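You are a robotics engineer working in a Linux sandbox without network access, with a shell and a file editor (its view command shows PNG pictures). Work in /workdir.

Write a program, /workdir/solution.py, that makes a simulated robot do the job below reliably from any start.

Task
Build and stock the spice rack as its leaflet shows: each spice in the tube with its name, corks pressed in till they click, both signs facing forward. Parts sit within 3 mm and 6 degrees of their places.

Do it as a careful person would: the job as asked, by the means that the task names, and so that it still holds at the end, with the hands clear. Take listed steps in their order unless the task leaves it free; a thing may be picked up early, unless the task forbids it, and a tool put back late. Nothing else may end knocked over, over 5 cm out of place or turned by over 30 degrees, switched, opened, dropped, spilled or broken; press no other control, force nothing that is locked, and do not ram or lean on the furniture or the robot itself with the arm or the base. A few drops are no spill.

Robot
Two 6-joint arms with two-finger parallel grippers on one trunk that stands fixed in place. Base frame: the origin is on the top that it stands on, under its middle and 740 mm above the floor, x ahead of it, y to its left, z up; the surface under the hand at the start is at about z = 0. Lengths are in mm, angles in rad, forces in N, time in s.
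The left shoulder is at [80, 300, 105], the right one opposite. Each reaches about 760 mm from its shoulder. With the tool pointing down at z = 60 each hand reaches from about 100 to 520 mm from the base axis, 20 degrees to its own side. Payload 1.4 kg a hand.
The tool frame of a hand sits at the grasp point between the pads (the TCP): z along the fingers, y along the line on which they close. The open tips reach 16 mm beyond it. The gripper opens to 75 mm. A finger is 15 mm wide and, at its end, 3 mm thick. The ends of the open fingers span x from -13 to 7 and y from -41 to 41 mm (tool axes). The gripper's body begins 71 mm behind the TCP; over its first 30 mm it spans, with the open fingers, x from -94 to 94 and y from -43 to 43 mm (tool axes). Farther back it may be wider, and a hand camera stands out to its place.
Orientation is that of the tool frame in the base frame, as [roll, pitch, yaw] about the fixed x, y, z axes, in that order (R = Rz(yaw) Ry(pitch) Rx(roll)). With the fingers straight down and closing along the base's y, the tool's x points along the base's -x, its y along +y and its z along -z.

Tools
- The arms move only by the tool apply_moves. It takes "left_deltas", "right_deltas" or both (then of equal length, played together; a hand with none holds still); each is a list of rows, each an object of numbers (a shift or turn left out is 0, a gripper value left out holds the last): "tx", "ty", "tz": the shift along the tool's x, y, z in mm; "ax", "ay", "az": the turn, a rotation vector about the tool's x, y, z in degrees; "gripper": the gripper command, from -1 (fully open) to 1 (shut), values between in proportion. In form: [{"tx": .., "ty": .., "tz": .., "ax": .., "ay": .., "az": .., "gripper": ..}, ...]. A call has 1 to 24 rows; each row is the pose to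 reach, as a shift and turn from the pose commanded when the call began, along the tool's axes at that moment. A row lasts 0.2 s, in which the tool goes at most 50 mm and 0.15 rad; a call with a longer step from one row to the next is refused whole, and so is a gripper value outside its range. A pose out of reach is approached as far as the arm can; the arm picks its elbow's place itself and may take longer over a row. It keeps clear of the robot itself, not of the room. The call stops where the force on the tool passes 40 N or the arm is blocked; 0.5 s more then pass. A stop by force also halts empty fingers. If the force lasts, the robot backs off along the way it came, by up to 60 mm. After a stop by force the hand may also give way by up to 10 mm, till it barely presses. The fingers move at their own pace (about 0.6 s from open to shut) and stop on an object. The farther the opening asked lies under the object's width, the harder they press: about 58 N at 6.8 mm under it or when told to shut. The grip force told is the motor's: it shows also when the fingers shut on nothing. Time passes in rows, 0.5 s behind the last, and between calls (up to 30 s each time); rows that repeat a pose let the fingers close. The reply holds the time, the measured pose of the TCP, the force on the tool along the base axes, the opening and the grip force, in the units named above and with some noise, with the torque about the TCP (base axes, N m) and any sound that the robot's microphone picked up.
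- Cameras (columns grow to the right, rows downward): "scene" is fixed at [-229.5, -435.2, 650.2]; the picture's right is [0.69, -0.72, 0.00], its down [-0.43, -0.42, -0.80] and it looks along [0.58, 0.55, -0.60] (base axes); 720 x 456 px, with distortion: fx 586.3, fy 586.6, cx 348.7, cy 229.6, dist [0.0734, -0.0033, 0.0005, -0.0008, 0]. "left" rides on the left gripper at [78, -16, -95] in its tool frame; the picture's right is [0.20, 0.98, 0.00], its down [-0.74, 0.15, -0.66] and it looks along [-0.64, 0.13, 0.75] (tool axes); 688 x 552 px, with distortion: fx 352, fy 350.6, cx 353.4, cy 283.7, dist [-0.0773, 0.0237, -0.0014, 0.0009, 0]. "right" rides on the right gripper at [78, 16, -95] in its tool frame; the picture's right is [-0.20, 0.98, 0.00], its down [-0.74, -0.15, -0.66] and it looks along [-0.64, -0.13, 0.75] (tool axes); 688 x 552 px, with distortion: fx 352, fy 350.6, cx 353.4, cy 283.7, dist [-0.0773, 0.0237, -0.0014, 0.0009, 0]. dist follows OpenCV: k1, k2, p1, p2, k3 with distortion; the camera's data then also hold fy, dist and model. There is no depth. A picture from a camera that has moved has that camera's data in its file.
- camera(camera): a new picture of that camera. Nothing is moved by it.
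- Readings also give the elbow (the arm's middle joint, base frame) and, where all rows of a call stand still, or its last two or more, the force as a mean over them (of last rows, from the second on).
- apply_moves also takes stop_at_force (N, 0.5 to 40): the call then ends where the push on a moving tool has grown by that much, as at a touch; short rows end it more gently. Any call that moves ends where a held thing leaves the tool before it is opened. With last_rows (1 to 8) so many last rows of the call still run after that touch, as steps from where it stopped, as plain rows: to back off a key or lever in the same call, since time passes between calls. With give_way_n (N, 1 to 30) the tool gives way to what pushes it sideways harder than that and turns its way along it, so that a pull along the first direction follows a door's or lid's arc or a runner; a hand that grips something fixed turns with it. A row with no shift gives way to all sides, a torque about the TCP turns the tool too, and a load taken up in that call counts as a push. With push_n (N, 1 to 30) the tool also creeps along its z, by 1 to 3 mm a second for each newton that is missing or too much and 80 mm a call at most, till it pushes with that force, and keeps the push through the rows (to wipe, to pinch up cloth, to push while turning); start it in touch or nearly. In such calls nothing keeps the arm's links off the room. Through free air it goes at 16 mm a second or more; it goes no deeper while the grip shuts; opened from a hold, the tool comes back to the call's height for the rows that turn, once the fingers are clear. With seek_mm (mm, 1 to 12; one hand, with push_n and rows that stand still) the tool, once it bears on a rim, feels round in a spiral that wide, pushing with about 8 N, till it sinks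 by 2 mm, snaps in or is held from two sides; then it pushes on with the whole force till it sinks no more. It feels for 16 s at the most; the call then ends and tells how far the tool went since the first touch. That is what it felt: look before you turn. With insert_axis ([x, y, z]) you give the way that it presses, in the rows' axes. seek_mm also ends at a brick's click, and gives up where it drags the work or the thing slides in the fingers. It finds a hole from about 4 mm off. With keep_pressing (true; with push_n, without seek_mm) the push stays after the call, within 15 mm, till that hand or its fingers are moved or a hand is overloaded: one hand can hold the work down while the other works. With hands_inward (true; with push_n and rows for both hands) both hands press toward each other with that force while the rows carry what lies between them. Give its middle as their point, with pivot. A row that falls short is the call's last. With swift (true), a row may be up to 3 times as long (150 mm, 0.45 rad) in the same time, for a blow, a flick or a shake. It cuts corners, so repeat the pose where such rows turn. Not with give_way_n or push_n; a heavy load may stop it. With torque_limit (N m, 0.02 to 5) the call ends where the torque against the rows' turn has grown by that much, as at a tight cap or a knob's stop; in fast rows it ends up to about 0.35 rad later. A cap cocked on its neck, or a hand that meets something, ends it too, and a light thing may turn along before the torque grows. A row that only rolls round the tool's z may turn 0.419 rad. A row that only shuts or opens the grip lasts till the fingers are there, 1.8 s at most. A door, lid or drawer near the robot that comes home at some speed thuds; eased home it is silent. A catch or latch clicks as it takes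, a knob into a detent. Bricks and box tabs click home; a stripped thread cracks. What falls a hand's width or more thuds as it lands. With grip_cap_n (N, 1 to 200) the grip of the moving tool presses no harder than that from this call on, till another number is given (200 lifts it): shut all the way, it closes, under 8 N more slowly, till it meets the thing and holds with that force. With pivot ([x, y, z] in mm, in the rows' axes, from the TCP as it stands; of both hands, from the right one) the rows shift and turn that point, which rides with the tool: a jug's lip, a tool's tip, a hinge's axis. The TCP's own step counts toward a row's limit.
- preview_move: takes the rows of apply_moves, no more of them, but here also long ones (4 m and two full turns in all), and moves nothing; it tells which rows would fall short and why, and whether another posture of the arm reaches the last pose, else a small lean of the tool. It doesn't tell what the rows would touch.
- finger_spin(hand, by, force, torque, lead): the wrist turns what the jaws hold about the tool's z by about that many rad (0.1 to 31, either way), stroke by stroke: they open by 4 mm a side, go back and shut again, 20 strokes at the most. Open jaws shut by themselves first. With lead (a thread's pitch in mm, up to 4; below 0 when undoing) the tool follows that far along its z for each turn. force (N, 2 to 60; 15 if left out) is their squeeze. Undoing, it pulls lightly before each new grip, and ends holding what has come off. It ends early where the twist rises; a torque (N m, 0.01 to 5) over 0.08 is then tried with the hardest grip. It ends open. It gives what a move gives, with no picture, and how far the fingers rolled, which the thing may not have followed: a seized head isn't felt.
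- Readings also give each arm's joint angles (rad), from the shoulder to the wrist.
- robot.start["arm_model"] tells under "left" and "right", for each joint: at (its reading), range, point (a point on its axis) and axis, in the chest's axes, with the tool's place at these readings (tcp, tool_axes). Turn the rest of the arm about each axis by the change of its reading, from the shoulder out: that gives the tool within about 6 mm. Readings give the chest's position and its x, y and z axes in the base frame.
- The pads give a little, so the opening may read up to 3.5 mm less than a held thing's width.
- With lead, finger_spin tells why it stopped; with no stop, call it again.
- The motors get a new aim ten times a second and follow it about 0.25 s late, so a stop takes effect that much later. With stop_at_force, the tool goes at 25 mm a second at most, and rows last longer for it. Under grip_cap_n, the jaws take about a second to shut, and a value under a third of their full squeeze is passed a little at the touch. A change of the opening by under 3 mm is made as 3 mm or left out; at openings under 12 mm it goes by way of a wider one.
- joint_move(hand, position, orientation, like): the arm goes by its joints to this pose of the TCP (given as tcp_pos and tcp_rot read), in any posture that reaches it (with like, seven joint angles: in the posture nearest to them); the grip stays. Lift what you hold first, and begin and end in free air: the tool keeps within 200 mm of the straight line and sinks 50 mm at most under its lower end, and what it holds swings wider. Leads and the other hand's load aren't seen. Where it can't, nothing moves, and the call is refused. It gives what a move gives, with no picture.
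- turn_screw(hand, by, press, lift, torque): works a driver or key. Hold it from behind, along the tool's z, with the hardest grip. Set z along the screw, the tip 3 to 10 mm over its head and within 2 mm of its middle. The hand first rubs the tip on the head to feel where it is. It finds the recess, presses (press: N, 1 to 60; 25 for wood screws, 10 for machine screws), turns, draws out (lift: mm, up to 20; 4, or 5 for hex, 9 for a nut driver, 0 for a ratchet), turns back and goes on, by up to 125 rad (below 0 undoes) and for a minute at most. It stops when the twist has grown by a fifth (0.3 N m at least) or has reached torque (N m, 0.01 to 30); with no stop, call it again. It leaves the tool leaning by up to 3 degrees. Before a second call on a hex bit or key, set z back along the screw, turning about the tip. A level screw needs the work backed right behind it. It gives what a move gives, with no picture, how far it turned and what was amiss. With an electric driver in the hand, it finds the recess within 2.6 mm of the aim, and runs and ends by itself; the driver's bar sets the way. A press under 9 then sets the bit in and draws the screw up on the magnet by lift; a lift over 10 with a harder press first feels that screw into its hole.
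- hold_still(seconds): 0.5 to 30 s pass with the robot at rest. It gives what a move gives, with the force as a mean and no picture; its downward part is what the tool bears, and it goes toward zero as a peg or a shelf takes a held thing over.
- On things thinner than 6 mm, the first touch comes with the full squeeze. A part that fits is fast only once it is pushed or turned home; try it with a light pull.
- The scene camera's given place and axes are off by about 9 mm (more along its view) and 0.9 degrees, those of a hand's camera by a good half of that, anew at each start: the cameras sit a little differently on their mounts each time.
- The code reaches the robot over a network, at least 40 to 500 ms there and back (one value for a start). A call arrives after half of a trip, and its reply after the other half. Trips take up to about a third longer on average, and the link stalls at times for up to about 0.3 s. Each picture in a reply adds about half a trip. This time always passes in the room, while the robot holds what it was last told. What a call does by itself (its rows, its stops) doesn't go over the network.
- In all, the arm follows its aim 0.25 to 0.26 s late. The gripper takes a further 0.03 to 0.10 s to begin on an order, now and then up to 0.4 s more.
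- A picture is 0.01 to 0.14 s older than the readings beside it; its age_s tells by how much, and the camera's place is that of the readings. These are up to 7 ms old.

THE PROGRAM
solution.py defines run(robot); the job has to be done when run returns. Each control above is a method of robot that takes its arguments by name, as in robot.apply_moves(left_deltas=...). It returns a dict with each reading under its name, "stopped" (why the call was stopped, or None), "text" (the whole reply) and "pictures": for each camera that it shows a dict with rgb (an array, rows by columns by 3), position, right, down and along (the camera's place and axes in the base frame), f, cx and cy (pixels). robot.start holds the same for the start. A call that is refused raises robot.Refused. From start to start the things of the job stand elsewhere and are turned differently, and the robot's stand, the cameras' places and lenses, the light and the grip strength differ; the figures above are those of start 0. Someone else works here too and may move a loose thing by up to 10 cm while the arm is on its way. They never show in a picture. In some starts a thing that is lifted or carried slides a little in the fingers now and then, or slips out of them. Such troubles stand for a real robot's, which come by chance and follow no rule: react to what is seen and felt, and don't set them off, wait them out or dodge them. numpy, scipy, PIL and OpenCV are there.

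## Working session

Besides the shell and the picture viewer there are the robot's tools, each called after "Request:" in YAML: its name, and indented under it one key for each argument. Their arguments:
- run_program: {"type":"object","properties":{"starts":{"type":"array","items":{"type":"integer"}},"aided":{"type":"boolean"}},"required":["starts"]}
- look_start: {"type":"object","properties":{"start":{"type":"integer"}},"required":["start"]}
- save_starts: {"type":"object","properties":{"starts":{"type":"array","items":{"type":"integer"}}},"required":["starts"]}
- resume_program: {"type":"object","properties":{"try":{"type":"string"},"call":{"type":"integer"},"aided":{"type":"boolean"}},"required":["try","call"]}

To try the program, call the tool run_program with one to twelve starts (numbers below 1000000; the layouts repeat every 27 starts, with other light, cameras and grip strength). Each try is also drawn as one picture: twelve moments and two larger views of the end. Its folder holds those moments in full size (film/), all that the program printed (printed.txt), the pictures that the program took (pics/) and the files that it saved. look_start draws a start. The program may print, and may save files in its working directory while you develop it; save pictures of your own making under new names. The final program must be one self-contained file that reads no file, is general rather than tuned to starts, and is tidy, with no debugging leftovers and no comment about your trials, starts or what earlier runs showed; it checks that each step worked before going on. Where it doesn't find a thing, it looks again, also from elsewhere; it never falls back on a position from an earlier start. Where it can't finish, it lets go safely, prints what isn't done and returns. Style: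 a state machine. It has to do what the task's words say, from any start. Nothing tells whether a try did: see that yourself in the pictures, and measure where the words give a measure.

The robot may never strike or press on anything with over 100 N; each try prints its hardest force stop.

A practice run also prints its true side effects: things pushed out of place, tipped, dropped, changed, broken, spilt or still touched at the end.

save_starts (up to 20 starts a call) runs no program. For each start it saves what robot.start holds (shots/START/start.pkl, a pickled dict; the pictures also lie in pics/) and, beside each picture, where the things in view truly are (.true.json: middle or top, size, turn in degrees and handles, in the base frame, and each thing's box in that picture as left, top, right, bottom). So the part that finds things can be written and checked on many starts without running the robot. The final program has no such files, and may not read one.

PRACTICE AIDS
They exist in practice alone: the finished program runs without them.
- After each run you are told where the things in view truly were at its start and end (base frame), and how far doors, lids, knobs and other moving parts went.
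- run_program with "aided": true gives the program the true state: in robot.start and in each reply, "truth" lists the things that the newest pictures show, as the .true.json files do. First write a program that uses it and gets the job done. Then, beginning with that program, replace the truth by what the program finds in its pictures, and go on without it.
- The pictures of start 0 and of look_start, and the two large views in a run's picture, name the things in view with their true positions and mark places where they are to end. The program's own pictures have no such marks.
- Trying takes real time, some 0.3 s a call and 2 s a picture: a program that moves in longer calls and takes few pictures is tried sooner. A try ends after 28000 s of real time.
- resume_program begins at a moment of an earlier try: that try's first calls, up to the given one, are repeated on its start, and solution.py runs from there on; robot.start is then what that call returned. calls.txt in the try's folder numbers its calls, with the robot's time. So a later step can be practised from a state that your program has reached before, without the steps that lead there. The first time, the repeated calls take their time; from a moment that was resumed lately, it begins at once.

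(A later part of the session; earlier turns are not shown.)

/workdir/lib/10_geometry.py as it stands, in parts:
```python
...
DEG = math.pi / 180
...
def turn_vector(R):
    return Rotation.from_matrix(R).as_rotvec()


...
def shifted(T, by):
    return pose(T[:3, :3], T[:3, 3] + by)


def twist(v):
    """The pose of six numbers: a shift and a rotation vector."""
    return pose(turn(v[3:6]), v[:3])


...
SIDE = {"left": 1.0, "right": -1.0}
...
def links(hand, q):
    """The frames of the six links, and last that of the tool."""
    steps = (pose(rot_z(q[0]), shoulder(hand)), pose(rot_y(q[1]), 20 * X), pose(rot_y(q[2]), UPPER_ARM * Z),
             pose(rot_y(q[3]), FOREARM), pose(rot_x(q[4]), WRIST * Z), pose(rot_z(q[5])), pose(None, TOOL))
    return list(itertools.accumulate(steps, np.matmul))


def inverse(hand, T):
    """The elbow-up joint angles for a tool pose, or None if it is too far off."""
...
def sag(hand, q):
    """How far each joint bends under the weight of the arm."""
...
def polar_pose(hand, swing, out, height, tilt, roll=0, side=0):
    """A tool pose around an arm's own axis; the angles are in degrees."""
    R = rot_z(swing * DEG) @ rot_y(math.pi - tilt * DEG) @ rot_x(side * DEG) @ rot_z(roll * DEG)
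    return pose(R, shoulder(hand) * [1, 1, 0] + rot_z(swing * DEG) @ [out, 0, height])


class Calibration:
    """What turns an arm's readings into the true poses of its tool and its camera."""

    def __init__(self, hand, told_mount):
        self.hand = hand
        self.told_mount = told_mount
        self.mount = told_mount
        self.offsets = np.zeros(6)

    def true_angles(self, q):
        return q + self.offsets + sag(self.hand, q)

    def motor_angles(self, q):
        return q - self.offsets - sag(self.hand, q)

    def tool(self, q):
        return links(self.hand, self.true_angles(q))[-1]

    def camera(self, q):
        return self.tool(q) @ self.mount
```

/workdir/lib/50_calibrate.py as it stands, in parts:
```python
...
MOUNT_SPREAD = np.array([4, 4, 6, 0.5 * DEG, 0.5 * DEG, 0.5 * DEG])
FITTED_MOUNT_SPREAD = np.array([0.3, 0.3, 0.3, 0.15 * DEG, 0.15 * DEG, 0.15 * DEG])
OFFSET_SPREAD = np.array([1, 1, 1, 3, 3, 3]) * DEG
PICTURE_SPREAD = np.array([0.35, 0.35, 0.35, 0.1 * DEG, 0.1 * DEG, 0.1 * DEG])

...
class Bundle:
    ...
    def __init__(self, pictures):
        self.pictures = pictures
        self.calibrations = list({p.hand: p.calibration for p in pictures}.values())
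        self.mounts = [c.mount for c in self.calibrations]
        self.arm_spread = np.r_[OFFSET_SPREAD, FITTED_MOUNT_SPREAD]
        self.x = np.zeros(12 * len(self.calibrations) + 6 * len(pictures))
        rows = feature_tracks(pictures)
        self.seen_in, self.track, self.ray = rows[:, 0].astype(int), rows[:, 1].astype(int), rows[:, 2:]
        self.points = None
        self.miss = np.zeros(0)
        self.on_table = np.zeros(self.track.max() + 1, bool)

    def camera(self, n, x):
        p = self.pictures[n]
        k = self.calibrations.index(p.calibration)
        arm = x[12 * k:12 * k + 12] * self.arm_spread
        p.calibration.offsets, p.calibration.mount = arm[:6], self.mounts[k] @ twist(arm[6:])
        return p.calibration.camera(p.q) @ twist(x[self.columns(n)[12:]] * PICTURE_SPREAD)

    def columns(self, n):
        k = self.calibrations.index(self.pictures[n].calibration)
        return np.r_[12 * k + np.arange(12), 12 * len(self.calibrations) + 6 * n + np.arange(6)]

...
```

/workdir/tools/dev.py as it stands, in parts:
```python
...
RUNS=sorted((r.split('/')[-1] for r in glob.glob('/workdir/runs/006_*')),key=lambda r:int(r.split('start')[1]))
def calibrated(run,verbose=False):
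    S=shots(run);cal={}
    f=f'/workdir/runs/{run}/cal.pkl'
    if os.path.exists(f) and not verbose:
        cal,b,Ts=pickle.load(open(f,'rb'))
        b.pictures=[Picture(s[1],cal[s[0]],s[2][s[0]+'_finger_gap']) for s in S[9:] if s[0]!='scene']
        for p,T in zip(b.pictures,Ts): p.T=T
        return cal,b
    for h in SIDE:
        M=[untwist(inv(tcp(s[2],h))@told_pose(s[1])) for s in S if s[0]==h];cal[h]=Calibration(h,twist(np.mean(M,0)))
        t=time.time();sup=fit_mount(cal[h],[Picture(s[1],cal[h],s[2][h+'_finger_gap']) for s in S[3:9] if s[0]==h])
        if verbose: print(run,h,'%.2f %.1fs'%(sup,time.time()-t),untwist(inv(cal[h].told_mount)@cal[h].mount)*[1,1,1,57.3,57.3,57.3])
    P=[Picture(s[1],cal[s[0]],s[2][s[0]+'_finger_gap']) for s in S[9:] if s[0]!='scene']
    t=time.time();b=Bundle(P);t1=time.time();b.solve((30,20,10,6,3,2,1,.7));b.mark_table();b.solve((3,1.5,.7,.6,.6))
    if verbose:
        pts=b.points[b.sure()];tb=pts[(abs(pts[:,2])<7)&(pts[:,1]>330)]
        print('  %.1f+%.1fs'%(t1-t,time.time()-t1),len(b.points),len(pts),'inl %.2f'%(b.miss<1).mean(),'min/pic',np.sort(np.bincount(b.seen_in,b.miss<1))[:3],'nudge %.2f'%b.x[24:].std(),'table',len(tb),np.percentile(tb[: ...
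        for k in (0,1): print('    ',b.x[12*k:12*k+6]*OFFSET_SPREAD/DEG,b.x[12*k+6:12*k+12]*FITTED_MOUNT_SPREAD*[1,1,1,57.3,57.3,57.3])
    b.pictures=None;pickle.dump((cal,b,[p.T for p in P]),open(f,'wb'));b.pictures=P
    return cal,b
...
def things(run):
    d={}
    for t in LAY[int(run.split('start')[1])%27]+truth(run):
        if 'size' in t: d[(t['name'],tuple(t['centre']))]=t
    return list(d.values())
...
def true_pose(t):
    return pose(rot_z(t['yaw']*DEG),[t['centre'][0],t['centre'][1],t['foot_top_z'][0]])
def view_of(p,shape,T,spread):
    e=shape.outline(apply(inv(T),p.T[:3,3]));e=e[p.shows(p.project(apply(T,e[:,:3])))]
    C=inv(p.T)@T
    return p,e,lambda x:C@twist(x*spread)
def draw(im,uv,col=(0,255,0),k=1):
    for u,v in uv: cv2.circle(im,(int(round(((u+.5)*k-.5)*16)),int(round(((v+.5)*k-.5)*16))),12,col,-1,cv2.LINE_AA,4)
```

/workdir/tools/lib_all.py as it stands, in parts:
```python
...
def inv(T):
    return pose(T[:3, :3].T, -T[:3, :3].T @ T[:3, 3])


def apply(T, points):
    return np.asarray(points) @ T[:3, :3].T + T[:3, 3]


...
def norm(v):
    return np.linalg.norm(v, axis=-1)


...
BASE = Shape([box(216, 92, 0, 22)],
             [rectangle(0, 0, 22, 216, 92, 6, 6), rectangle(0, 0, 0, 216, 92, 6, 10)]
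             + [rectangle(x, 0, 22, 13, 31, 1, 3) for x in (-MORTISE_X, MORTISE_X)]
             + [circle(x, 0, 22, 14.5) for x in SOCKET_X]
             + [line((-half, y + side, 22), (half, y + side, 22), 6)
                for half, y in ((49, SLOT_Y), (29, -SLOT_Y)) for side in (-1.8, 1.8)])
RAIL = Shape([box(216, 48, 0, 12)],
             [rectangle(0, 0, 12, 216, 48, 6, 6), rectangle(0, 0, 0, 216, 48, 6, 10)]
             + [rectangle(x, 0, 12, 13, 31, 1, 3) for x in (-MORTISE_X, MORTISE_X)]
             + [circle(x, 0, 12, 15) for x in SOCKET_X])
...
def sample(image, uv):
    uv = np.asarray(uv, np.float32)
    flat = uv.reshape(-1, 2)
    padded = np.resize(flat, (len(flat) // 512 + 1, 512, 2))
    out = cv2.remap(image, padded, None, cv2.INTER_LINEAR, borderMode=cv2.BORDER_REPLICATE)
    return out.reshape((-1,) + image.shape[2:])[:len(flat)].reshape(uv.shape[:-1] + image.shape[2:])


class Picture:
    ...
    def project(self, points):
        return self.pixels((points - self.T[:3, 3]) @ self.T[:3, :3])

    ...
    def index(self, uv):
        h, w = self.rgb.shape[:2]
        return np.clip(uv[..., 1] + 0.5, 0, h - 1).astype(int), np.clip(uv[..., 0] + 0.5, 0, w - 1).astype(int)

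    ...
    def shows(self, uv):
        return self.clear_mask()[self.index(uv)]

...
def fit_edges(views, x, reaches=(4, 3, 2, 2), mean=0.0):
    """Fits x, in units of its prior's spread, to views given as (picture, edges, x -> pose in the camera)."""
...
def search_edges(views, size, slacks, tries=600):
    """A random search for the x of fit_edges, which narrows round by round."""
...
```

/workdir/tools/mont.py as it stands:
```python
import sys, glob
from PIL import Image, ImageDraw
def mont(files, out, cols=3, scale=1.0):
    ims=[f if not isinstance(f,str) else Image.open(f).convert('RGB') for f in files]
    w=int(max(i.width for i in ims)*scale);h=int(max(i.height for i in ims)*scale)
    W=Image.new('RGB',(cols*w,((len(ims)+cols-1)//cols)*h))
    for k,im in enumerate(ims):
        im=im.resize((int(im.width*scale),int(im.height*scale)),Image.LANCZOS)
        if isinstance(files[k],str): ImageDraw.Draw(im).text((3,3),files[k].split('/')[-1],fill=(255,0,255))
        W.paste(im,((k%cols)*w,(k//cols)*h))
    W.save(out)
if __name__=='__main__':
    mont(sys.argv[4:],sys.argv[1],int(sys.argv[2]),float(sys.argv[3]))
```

```bash
cd /workdir && python - <<'E'
p='lib/10_geometry.py';s=open(p).read()
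a=s.index('class Calibration')
s=s[:a]+'''class Calibration:
    """What turns an arm's readings into the true poses of its tool and its camera."""

    def __init__(self, hand, told_mount):
        self.hand = hand
        self.told_mount = told_mount
        self.mount = told_mount
        self.offsets = np.zeros(6)
        self.shift = np.zeros(3)

    def set_errors(self, offsets, miss_at_home):
        """The readings are nearly right about the tool's place in the middle of the arm's range."""
        home = polar_pose(self.hand, 0, 340, 120, 0)
        self.offsets, self.shift = offsets, np.zeros(3)
        self.shift = home[:3, 3] + miss_at_home - self.tool(inverse(self.hand, home))[:3, 3]

    def tool(self, q):
        return shifted(links(self.hand, q + self.offsets + sag(self.hand, q))[-1], self.shift)

    def camera(self, q):
        return self.tool(q) @ self.mount

    def angles(self, T):
        """The joint readings at which the tool truly has this pose, or None."""
        q = inverse(self.hand, shifted(T, -self.shift))
        return None if q is None else q - self.offsets - sag(self.hand, q - self.offsets)

'''
open(p,'w').write(s)
p='lib/50_calibrate.py';s=open(p).read()
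s=s.replace('''FITTED_MOUNT_SPREAD = np.array([0.3, 0.3, 0.3, 0.15 * DEG, 0.15 * DEG, 0.15 * DEG])
OFFSET_SPREAD = np.array([1, 1, 1, 3, 3, 3]) * DEG
''','''ARM_SPREAD = np.r_[np.array([1, 1, 1, 3, 3, 3]) * DEG, 2.5, 2.5, 2.5, 0.4, 0.3, 0.6, np.full(3, 0.3 * DEG)]
''')
s=s.replace('''        self.arm_spread = np.r_[OFFSET_SPREAD, FITTED_MOUNT_SPREAD]
        self.x = np.zeros(12 * len(self.calibrations) + 6 * len(pictures))
''','''        self.x = np.zeros(15 * len(self.calibrations) + 6 * len(pictures))
''')
s=s.replace('''        arm = x[12 * k:12 * k + 12] * self.arm_spread
        p.calibration.offsets, p.calibration.mount = arm[:6], self.mounts[k] @ twist(arm[6:])
        return p.calibration.camera(p.q) @ twist(x[self.columns(n)[12:]] * PICTURE_SPREAD)
''','''        arm, own = np.split(x[self.columns(n)] * np.r_[ARM_SPREAD, PICTURE_SPREAD], [15])
        p.calibration.set_errors(arm[:6], arm[6:9])
        p.calibration.mount = twist(arm[9:]) @ self.mounts[k]
        return p.calibration.camera(p.q) @ twist(own)
''')
s=s.replace("np.r_[12 * k + np.arange(12), 12 * len","np.r_[15 * k + np.arange(15), 15 * len")
open(p,'w').write(s)
p='tools/dev.py';s=open(p).read()
s=s.replace("b.x[24:].std()","b.x[30:].std()").replace("print('    ',b.x[12*k:12*k+6]*OFFSET_SPREAD/DEG,b.x[12*k+6:12*k+12]*FITTED_MOUNT_SPREAD*[1,1,1,57.3,57.3,57.3])","print('    ',(b.x[15*k:15*k+15]*ARM_SPREAD*([57.3]*6+[1]*6+[57.3]*3)).round(1))")
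s=s.replace("if verbose: print(run,h,","if verbose>1: print(run,h,")
open(p,'w').write(s)
E
cat > tools/calcheck.py <<'E'
from dev import *
for run in (sys.argv[1:] or RUNS):
    print(run);cal,b=calibrated(run,1)
    for name,shape in (('rack base',BASE),('top rail',RAIL)):
        t=[t for t in things(run) if t['name']==name][0];T=true_pose(t)
        sp=np.array([5,5,3,.5*DEG,.5*DEG,1*DEG]);o=''
        for h in SIDE:
            V=[view_of(p,shape,T,sp) for p in b.pictures if p.hand==h];V=[v for v in V if len(v[1])>100]
            if not V: continue
            x=search_edges(V,6,(8,4,4),200);T2=T@twist(x*sp)
            V=[view_of(v[0],shape,T2,sp) for v in V]
            f=fit_edges(V,np.zeros(6));T2=T2@twist(f.x*sp)
            o+=' %s %.2f %s %s'%(h[0],f.support,(T2[:3,3]-T[:3,3]).round(1),np.degrees(turn_vector(T2[:3,:3]@T[:3,:3].T)).round(1))
        print('  ',name[-4:],o)
E
tools/py tools/calcheck.py 006_start{0,1,2,3,6,9} > /tmp/o1.txt & sleep 1; tools/py tools/calcheck.py 006_start{11,13,16,19,21,23} > /tmp/o2.txt; wait; cat /tmp/o1.txt /tmp/o2.txt
```

```text
006_start0
  8.9+5.1s 912 741 inl 0.88 min/pic [ 8. 19. 53.] nudge 0.88 table 257 [-0.15 -0.01  0.09]
     [ 0.1  0.3 -0.1 -1.3 -0.3 -0.7  0.4  0.1 -1.7  0.7  0.1 -0.9 -0.1 -0.3 -0.1]
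     [ 0.5 -0.3 -0.2  2.8  1.6 -3.1 -0.4 -0.1 -1.5  0.1 -0.1 -0.3  0.1 -0.2  0.1]
   base  l 0.79 [-0.1  0.1 -2.3] [0.1 1.1 0.1] r 0.80 [-0.   0.2 -2.4] [ 0.   0.9 -0. ]
   rail  l 0.84 [-0.5 -0.2  1.2] [ 0.6  0.5 -0.1] r 0.83 [-0.1  0.3  0. ] [-0.1  0.6 -0.5]
006_start1
  10.6+4.9s 851 674 inl 0.87 min/pic [ 0. 50. 72.] nudge 0.73 table 154 [-0.09 -0.    0.09]
     [ 0.8 -0.2 -0.2  4.8  2.4 -0.2  0.1 -0.3  0.2  0.4  0.1 -1.1 -0.2 -0.6 -0.1]
     [-0.6  0.5 -1.1  1.3 -1.6  3.  -0.1  0.3 -1.1  0.3  0.1 -0.2  0.2 -0.3 -0. ]
   base  l 0.75 [ 0.6  0.7 -2.1] [ 0.1  0.7 -0. ] r 0.77 [-0.1  0.7 -1.2] [ 0.3  0.9 -0.2]
   rail  l 0.68 [ 0.1  0.8 -0.2] [ 0.6  0.7 -0.1] r 0.84 [0.  0.9 1.5] [-0.2  0.8 -0.3]
006_start2
  9.1+4.8s 919 730 inl 0.87 min/pic [12. 33. 59.] nudge 0.75 table 197 [-0.17 -0.02  0.1 ]
     [ 1.1  0.2 -0.1  0.4  3.3 -2.2  0.7  0.5  1.1  0.7  0.1 -0.9 -0.2 -0.5 -0.1]
     [ 0.1  0.1 -0.5  1.6  1.2 -4.6 -0.7 -0.5  2.4  0.1 -0.  -0.6  0.1 -0.5 -0. ]
   base  l 0.78 [-0.4  1.4 -0.5] [-0.   0.8 -0.1] r 0.75 [-0.7  2.1 -0.5] [ 0.   0.7 -0.1]
   rail  l 0.82 [-0.4  1.6  2.3] [-0.2  0.5  0. ] r 0.79 [-0.6  1.5  2.2] [-0.2  0.6  0.1]
006_start3
  9.2+4.4s 1095 866 inl 0.85 min/pic [ 0.  1. 18.] nudge 1.28 table 66 [-1.74 -0.7  -0.  ]
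     [-0.6  0.4 -0.8 -3.7 -3.8  1.2 -0.1  1.1 -5.1  0.5 -0.1 -1.1 -0.2 -0.5  0.1]
     [ 0.5 -0.8 -0.3  5.8  0.8  1.2  0.1 -1.2 -9.2 -0.3  0.1 -0.3  0.1 -0.3 -0.1]
   base  l 0.76 [-1.   0.9 -5.2] [0.7 0.6 0.3] r 0.55 [-0.3  1.9 -6.3] [ 0.4  0.  -0.2]
   rail  l 0.67 [-1.4  0.2 -3.9] [ 0.2 -0.2 -0.5] r 0.39 [-0.1  2.  -6.4] [0.4 1.  0.8]
006_start6
  8.0+4.8s 812 627 inl 0.87 min/pic [ 0. 27. 33.] nudge 0.57 table 48 [-2.06 -0.09  0.11]
     [ 0.5  0.3 -0.4 -1.7  2.2 -3.   0.4  0.1  0.3  0.5 -0.  -0.4 -0.1 -0.4 -0. ]
     [ 0.2 -0.2 -0.3  1.   0.6 -2.2 -0.4 -0.1  0.2  0.3 -0.1 -0.4  0.2 -0.1  0.1]
   base  l 0.68 [ 0.8  0.2 -1.3] [-0.1  1.4  0.3] r 0.79 [ 2.1  2.5 -2.7] [0.1 0.3 0.3]
   rail  l 0.82 [ 0.1 -0.2  2. ] [ 0.3  0.3 -0.2] r 0.75 [ 0.4  2.7 -1.7] [ 0.   0.2 -0.3]
006_start9
  10.2+4.1s 1088 867 inl 0.86 min/pic [ 0. 36. 52.] nudge 1.35 table 121 [-0.21 -0.03  0.06]
     [ 0.6  0.2 -1.2  4.4  2.3  0.1 -0.   0.2  2.2  0.1 -0.1 -0.2 -0.  -0.5  0.1]
     [-0.6  0.1 -2.  -0.4 -1.9  1.   0.  -0.2  2.2  1.   0.3 -0.1 -0.2 -0.1 -0.2]
   base  l 0.79 [0.1 1.4 0.2] [ 0.   0.5 -0.3] r 0.77 [-0.3  0.8 -0.1] [ 0.1  0.3 -0.1]
   rail  l 0.74 [0.2 2.4 1. ] [-0.1 -0.  -1. ] r 0.71 [-1.1  2.2  1.2] [-0.2 -0.2 -0.6]
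006_start11
  9.9+5.0s 926 734 inl 0.85 min/pic [ 0. 28. 29.] nudge 0.66 table 111 [-0.09 -0.01  0.07]
     [ 0.  -0.2 -0.4 -2.6 -0.5 -2.1  0.   0.9 -0.6  0.5  0.1 -0.7 -0.1 -0.3 -0.1]
     [ 0.  -0.3 -0.7  2.8  0.8 -0.5 -0.1 -0.9 -1.7  0.1 -0.1 -0.4  0.2 -0.2  0.1]
   base  l 0.84 [ 1.   1.3 -1.4] [0.2 0.4 0. ] r 0.74 [ 2.4  2.8 -2.9] [ 0.4 -0.1 -0.1]
   rail  l 0.86 [-0.1  0.9 -0.5] [0.3 0.1 0.4] r 0.78 [ 0.9  4.2 -3.9] [0.4 0.3 0.4]
006_start13
  10.9+4.7s 1008 770 inl 0.85 min/pic [ 9. 45. 50.] nudge 0.80 table 185 [-0.14 -0.03  0.08]
     [ 0.7  0.1 -0.5  2.2  2.7  0.6  0.5  0.4  1.9  0.7  0.  -1.3 -0.3 -0.8 -0. ]
     [ 0.2 -0.5 -0.6 -1.6  1.5 -2.5 -0.5 -0.4  3.   0.3 -0.1 -0.6  0.1 -0.3  0.1]
   base  l 0.74 [0.1 0.3 1.2] [-0.2  0.5  0.1] r 0.77 [0.4 0.4 0.6] [-0.2  0.1 -0.1]
   rail  l 0.80 [0.  0.  2.3] [-0.4  0.   0. ] r 0.81 [0.5 0.1 1. ] [-0.3  0.3  0. ]
006_start16
  9.4+4.4s 904 722 inl 0.87 min/pic [ 2. 12. 35.] nudge 0.55 table 18 [-2.66 -1.79 -0.99]
     [ 0.9  0.5 -0.4  1.1  2.9 -1.9  0.1  0.3 -0.   0.3 -0.  -0.8 -0.1 -0.2 -0. ]
     [-0.7  0.6 -0.7 -0.1 -2.   0.8 -0.1 -0.3  0.   0.4  0.1 -0.5  0.1 -0.4 -0.1]
   base  l 0.82 [-1.2  0.6 -0.8] [-0.1  1.  -0.5] r 0.61 [-1.1  6.  -1.6] [-0.2  0.8 -0.9]
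   rail  l 0.83 [-2.4  1.7  3.2] [0.1 0.5 0.3] r 0.48 [-3.1  3.8  1.3] [ 0.2  0.1 -1.3]
006_start19
  9.4+4.9s 998 810 inl 0.87 min/pic [11. 52. 71.] nudge 1.22 table 243 [-0.11 -0.01  0.09]
     [ 0.2  0.4 -0.9  1.9  1.4  2.2  0.  -0.  -0.2  0.9 -0.1 -1.  -0.2 -0.4  0.1]
     [-0.2  0.1 -2.2 -0.4 -0.5  3.2 -0.   0.   1.3  0.7  0.1 -0.6 -0.1 -0.1 -0. ]
   base  l 0.81 [-0.8 -1.  -0.9] [-0.2  0.8 -0.1] r 0.72 [-0.7 -1.1 -1.6] [0.1 0.6 0.1]
   rail  l 0.82 [-0.8 -0.4  0.7] [-0.1  0.3 -0. ] r 0.74 [-0.8 -0.5 -0.4] [-0.   0.5 -0. ]
006_start21
  8.5+4.1s 878 723 inl 0.88 min/pic [14. 28. 58.] nudge 1.00 table 307 [-0.15 -0.02  0.1 ]
     [ 0.5  0.5 -0.7  3.   1.6  0.1 -0.2  0.5 -0.8  0.5 -0.  -0.8 -0.3 -0.3  0. ]
     [-0.8  0.3 -0.7  1.6 -1.7 -1.2  0.2 -0.5 -2.1  0.5  0.3  0.   0.1 -0.2 -0.2]
   base  l 0.76 [-0.2  0.7 -1.7] [ 0.   1.1 -0.2] r 0.80 [-0.2  0.8 -1.9] [ 0.3  1.  -0. ]
   rail  l 0.82 [-1.1  0.7 -0. ] [-0.1  0.3  0.1] r 0.83 [-0.6  0.7 -0.2] [0.1 0.3 0.1]
006_start23
  7.7+4.0s 737 570 inl 0.86 min/pic [ 5. 24. 26.] nudge 0.68 table 35 [-0.24 -0.07  0.08]
     [ 0.8  0.1  0.1  2.3  2.4 -0.1  0.3  0.6 -1.4  0.3  0.2 -0.2 -0.2 -0.2 -0.1]
     [-0.4 -0.  -0.4  2.6 -0.9  0.2 -0.3 -0.6 -2.9  0.3  0.  -0.   0.3 -0.  -0. ]
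   base  l 0.81 [-0.3  2.1 -3. ] [0.1 0.9 0. ] r 0.75 [ 0.6  4.7 -4.7] [ 0.3 -0.   0.2]
   rail  l 0.87 [-0.1  2.2  1.2] [0.1 0.4 0.3] r 0.62 [-1.1  0.  -1.5] [-0.1  0.4 -0.1]
```

```bash
cd /workdir && cat > /tmp/a.py <<'E'
from dev import *
N=[]
for run in RUNS:
    cal,b=calibrated(run)
    # nudges in joint space
    N.append([np.degrees(cal[p.hand].angles(p.T@inv(cal[p.hand].mount))-p.q) for p in b.pictures])
    if run[9:] in('9','19'): print(run);print(np.c_[np.bincount(b.seen_in,b.miss<1,24),b.x[30:].reshape(-1,6)*PICTURE_SPREAD*[1,1,1,57.3,57.3,57.3]])
N=np.array(N)
for i,p in enumerate(b.pictures): print(p.hand[0],np.degrees(p.q).round(0),N[:,i].mean(0),N[:,i].std(0))
E
tools/py /tmp/a.py
```

```text
006_start9
[[ 52.    -0.07  -0.24  -0.25   0.18  -0.11   0.15]
 [ 85.     0.12   0.13   0.01  -0.09  -0.06  -0.12]
 [124.     0.01   0.13   0.09   0.02   0.12  -0.  ]
 [189.    -0.04   0.11  -0.04  -0.14   0.07   0.06]
 [104.     0.24   0.14  -0.2    0.01  -0.06   0.14]
 [117.    -0.18   0.11  -0.06  -0.14  -0.12  -0.16]
 [167.    -0.03   0.26  -0.39  -0.17   0.07   0.03]
 [296.    -0.28   0.04   0.25   0.05   0.04  -0.02]
 [358.     0.15   0.08   0.05   0.06   0.15   0.09]
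 [ 83.    -0.05  -0.11   0.24  -0.04   0.01   0.11]
 [113.     0.12  -0.08  -0.17  -0.05  -0.    -0.06]
 [129.     0.23  -0.24   0.07   0.15   0.05  -0.07]
 [162.    -0.33  -0.41   0.24   0.14  -0.19  -0.14]
 [  0.    -0.     0.03   0.02  -0.03  -0.01   0.01]
 [256.    -0.32   0.47  -0.26  -0.44   0.02  -0.18]
 [113.     0.07   0.24   0.12  -0.13   0.02   0.06]
 [260.     0.19   0.38  -0.01  -0.36   0.15  -0.18]
 [290.     0.5   -0.23   0.33   0.06   0.07  -0.04]
 [283.    -0.06   0.08  -0.69  -0.09   0.14  -0.12]
 [135.    -0.47   0.24  -0.5   -0.05  -0.11  -0.11]
 [111.    -0.22  -0.05  -0.15  -0.04  -0.2   -0.04]
 [165.    -0.08  -0.15   0.3    0.14  -0.1   -0.05]
 [162.     0.58  -1.08   0.65   0.31   0.34   0.05]
 [ 36.     0.07  -0.52  -0.37   0.71  -0.24   0.61]]
006_start19
[[ 84.    -0.06  -0.29  -0.05   0.21  -0.15   0.01]
 [ 84.     0.27   0.17  -0.1    0.04  -0.03  -0.23]
 [185.     0.28  -0.39   0.09  -0.1   -0.06  -0.09]
 [205.    -0.05   0.1   -0.09  -0.07   0.    -0.15]
 [191.     0.22  -0.16  -0.26   0.2   -0.06   0.04]
 [111.    -0.18   0.28   0.08  -0.02   0.02  -0.26]
 [293.     0.01   0.17   0.14  -0.18   0.03  -0.08]
 [188.    -0.82   0.08  -0.2   -0.07  -0.01   0.14]
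 [116.     0.17  -0.01   0.09  -0.07   0.17   0.13]
 [188.     0.17  -0.36  -0.38  -0.    -0.01   0.18]
 [178.     0.05   0.25   0.02  -0.14  -0.01   0.04]
 [133.     0.39  -0.03   0.2    0.08   0.16   0.14]
 [162.    -0.36   0.1   -0.11   0.01  -0.06   0.14]
 [ 11.    -0.03  -0.17  -0.13   0.12   0.01  -0.  ]
 [ 52.    -0.11   0.43  -0.01  -0.36   0.18  -0.05]
 [166.     0.07  -0.27   0.1   -0.03   0.19  -0.01]
 [179.    -0.    -0.    -0.29  -0.15   0.04  -0.08]
 [163.     0.39  -0.08   0.03  -0.02   0.08   0.04]
 [191.     0.27   0.08  -0.44  -0.03  -0.04  -0.07]
 [ 92.    -0.33   0.49   0.04  -0.08  -0.13  -0.09]
 [117.    -0.48   0.29  -0.2    0.01  -0.11  -0.02]
 [148.     0.38  -0.25   0.41  -0.02   0.03  -0.09]
 [181.     0.18  -0.45   0.51   0.03   0.24   0.04]
 [ 71.    -0.34  -0.52  -0.66   0.69  -0.46   0.32]]
l [113.   1. 100.  80.  39. -54.] [-0.07  0.05 -0.01  0.01  0.14  0.06] [0.03 0.03 0.05 0.08 0.08 0.06]
l [91. -2. 91. 81. 23. 21.] [ 0.13  0.06 -0.01  0.12  0.14  0.05] [0.06 0.05 0.05 0.08 0.12 0.04]
l [45.  3. 82. 79. 15. 80.] [ 0.07  0.1  -0.12  0.1   0.1  -0.  ] [0.05 0.04 0.06 0.07 0.1  0.06]
l [25. -8. 94. 79.  0.  0.] [ 0.   -0.02 -0.03 -0.04  0.04 -0.  ] [0.05 0.03 0.03 0.05 0.09 0.04]
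l [ 73. -28. 108.  78.  22. -74.] [-0.06  0.06  0.    0.05  0.09  0.1 ] [0.06 0.09 0.08 0.11 0.1  0.12]
l [ 34.  -4.  94.  77.  33. -84.] [ 0.04 -0.07  0.01 -0.05 -0.07 -0.1 ] [0.07 0.05 0.11 0.1  0.1  0.09]
l [  9.   5.  82.  82.  18. -26.] [ 0.03 -0.02 -0.04 -0.02 -0.06 -0.  ] [0.05 0.04 0.07 0.08 0.05 0.04]
l [-22. -16. 100.  83. -19.   3.] [-0.12 -0.   -0.02 -0.01 -0.04 -0.1 ] [0.11 0.03 0.05 0.04 0.09 0.09]
l [-26. -13.  99.  80.   1. -16.] [ 0.01  0.02 -0.04  0.05 -0.16 -0.01] [0.07 0.03 0.05 0.05 0.09 0.04]
l [  2.   2.  99.  75.  42. -77.] [-0.03  0.06 -0.07  0.06 -0.02  0.09] [0.04 0.05 0.06 0.09 0.05 0.06]
l [-18. -22. 109.  77.  24. -83.] [ 0.02 -0.02 -0.05  0.02 -0.08  0.03] [0.04 0.06 0.05 0.09 0.05 0.07]
l [-47.  -4.  91.  79.  12.  -2.] [ 0.01  0.03  0.03  0.03 -0.07  0.01] [0.04 0.04 0.05 0.03 0.12 0.04]
l [-52.   8.  81.  74. -19.  28.] [-0.04 -0.01  0.08  0.02 -0.01 -0.03] [0.05 0.04 0.03 0.04 0.09 0.03]
l [-99. -46. 115.  81. -19.  81.] [ 0.01 -0.02  0.01 -0.05 -0.04  0.01] [0.08 0.02 0.04 0.05 0.05 0.05]
r [  3. -18. 103.  79.  -3. -82.] [-0.05  0.05 -0.09  0.05 -0.1  -0.01] [0.04 0.06 0.06 0.06 0.15 0.1 ]
r [ 17.   6.  81.  82.  18. -18.] [-0.    0.01 -0.03 -0.   -0.07  0.01] [0.03 0.03 0.06 0.04 0.03 0.04]
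r [ -6. -12. 100.  83. -18.   4.] [ 0.12 -0.02 -0.02  0.    0.03 -0.04] [0.09 0.05 0.06 0.05 0.1  0.04]
r [ 37. -13.  98.  80.   0.  -8.] [ 0.    0.01  0.01 -0.   -0.04  0.03] [0.1  0.02 0.03 0.03 0.06 0.06]
r [ -4. -18. 110.  78. -37.  52.] [ 0.07  0.02 -0.07  0.05  0.01 -0.02] [0.08 0.06 0.08 0.08 0.07 0.07]
r [ 14.   4.  95.  76. -41.  78.] [-0.03 -0.01 -0.03  0.04  0.07 -0.02] [0.04 0.04 0.06 0.18 0.03 0.11]
r [ 26. -10. 111.  73. -48.  68.] [-0.08 -0.05  0.04  0.06  0.04  0.01] [0.05 0.04 0.05 0.12 0.04 0.09]
r [ 47.  -4.  91.  79. -12.   2.] [0.01 0.04 0.   0.02 0.09 0.01] [0.06 0.03 0.03 0.04 0.06 0.04]
r [ 57.   8.  82.  74.  18. -28.] [-0.01  0.03  0.06  0.04 -0.04 -0.03] [0.03 0.03 0.1  0.05 0.09 0.05]
r [ 98. -46. 115.  81.  19. -81.] [ 0.01  0.   -0.02 -0.08  0.08  0.07] [0.27 0.16 0.05 0.13 0.13 0.1 ]
```

```bash
cd /workdir && cat > /tmp/a.py <<'E'
from dev import *
ims=[]
for name,shape,z in (('rack base',BASE,22),('top rail',RAIL,12)):
  acc=[]
  xs=np.arange(-115,115,.125);ys=np.arange(53,-53,-.125) if z==22 else np.arange(30,-30,-.125);P=np.stack([*np.meshgrid(xs,ys),z+np.zeros((len(ys),len(xs)))],-1)
  for run in RUNS[:9]:
    cal,b=calibrated(run)
    t=[t for t in things(run) if t['name']==name][0];T=true_pose(t)
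    sp=np.array([4,4,3,.3*DEG,.3*DEG,1*DEG])
    for p in b.pictures:
        v=view_of(p,shape,T,sp);d=p.T[:3,3]-T[:3,3]
        if len(v[1])<230 or d[2]<.8*norm(d): continue
        x=search_edges([v],6,(8,4,4),200);T2=T@twist(x*sp);v=view_of(p,shape,T2,sp)
        v=(v[0],v[1][v[1][:,2]>0],v[2])
        f=fit_edges([v],np.zeros(6));T2=T2@twist(f.x*sp)
        if f.support<.8: continue
        uv=p.project(apply(T2,P));im=sample(p.rgb,uv).astype(np.float32);im[~p.shows(uv)]=np.nan;acc.append(im[::1])
  print(len(acc));warnings.simplefilter('ignore');im=np.nan_to_num(np.nanmean(np.array(acc[:14]),0)).astype(np.uint8)
  e=shape.edges[shape.edges[:,2]>0];draw(im,np.c_[(e[:,0]+115)*8,(ys[0]-e[:,1])*8]);ims.append(im)
Image.fromarray(np.vstack(ims)).save('/workdir/view/a.png')
E
tools/py /tmp/a.py
```

```text
14
20
```

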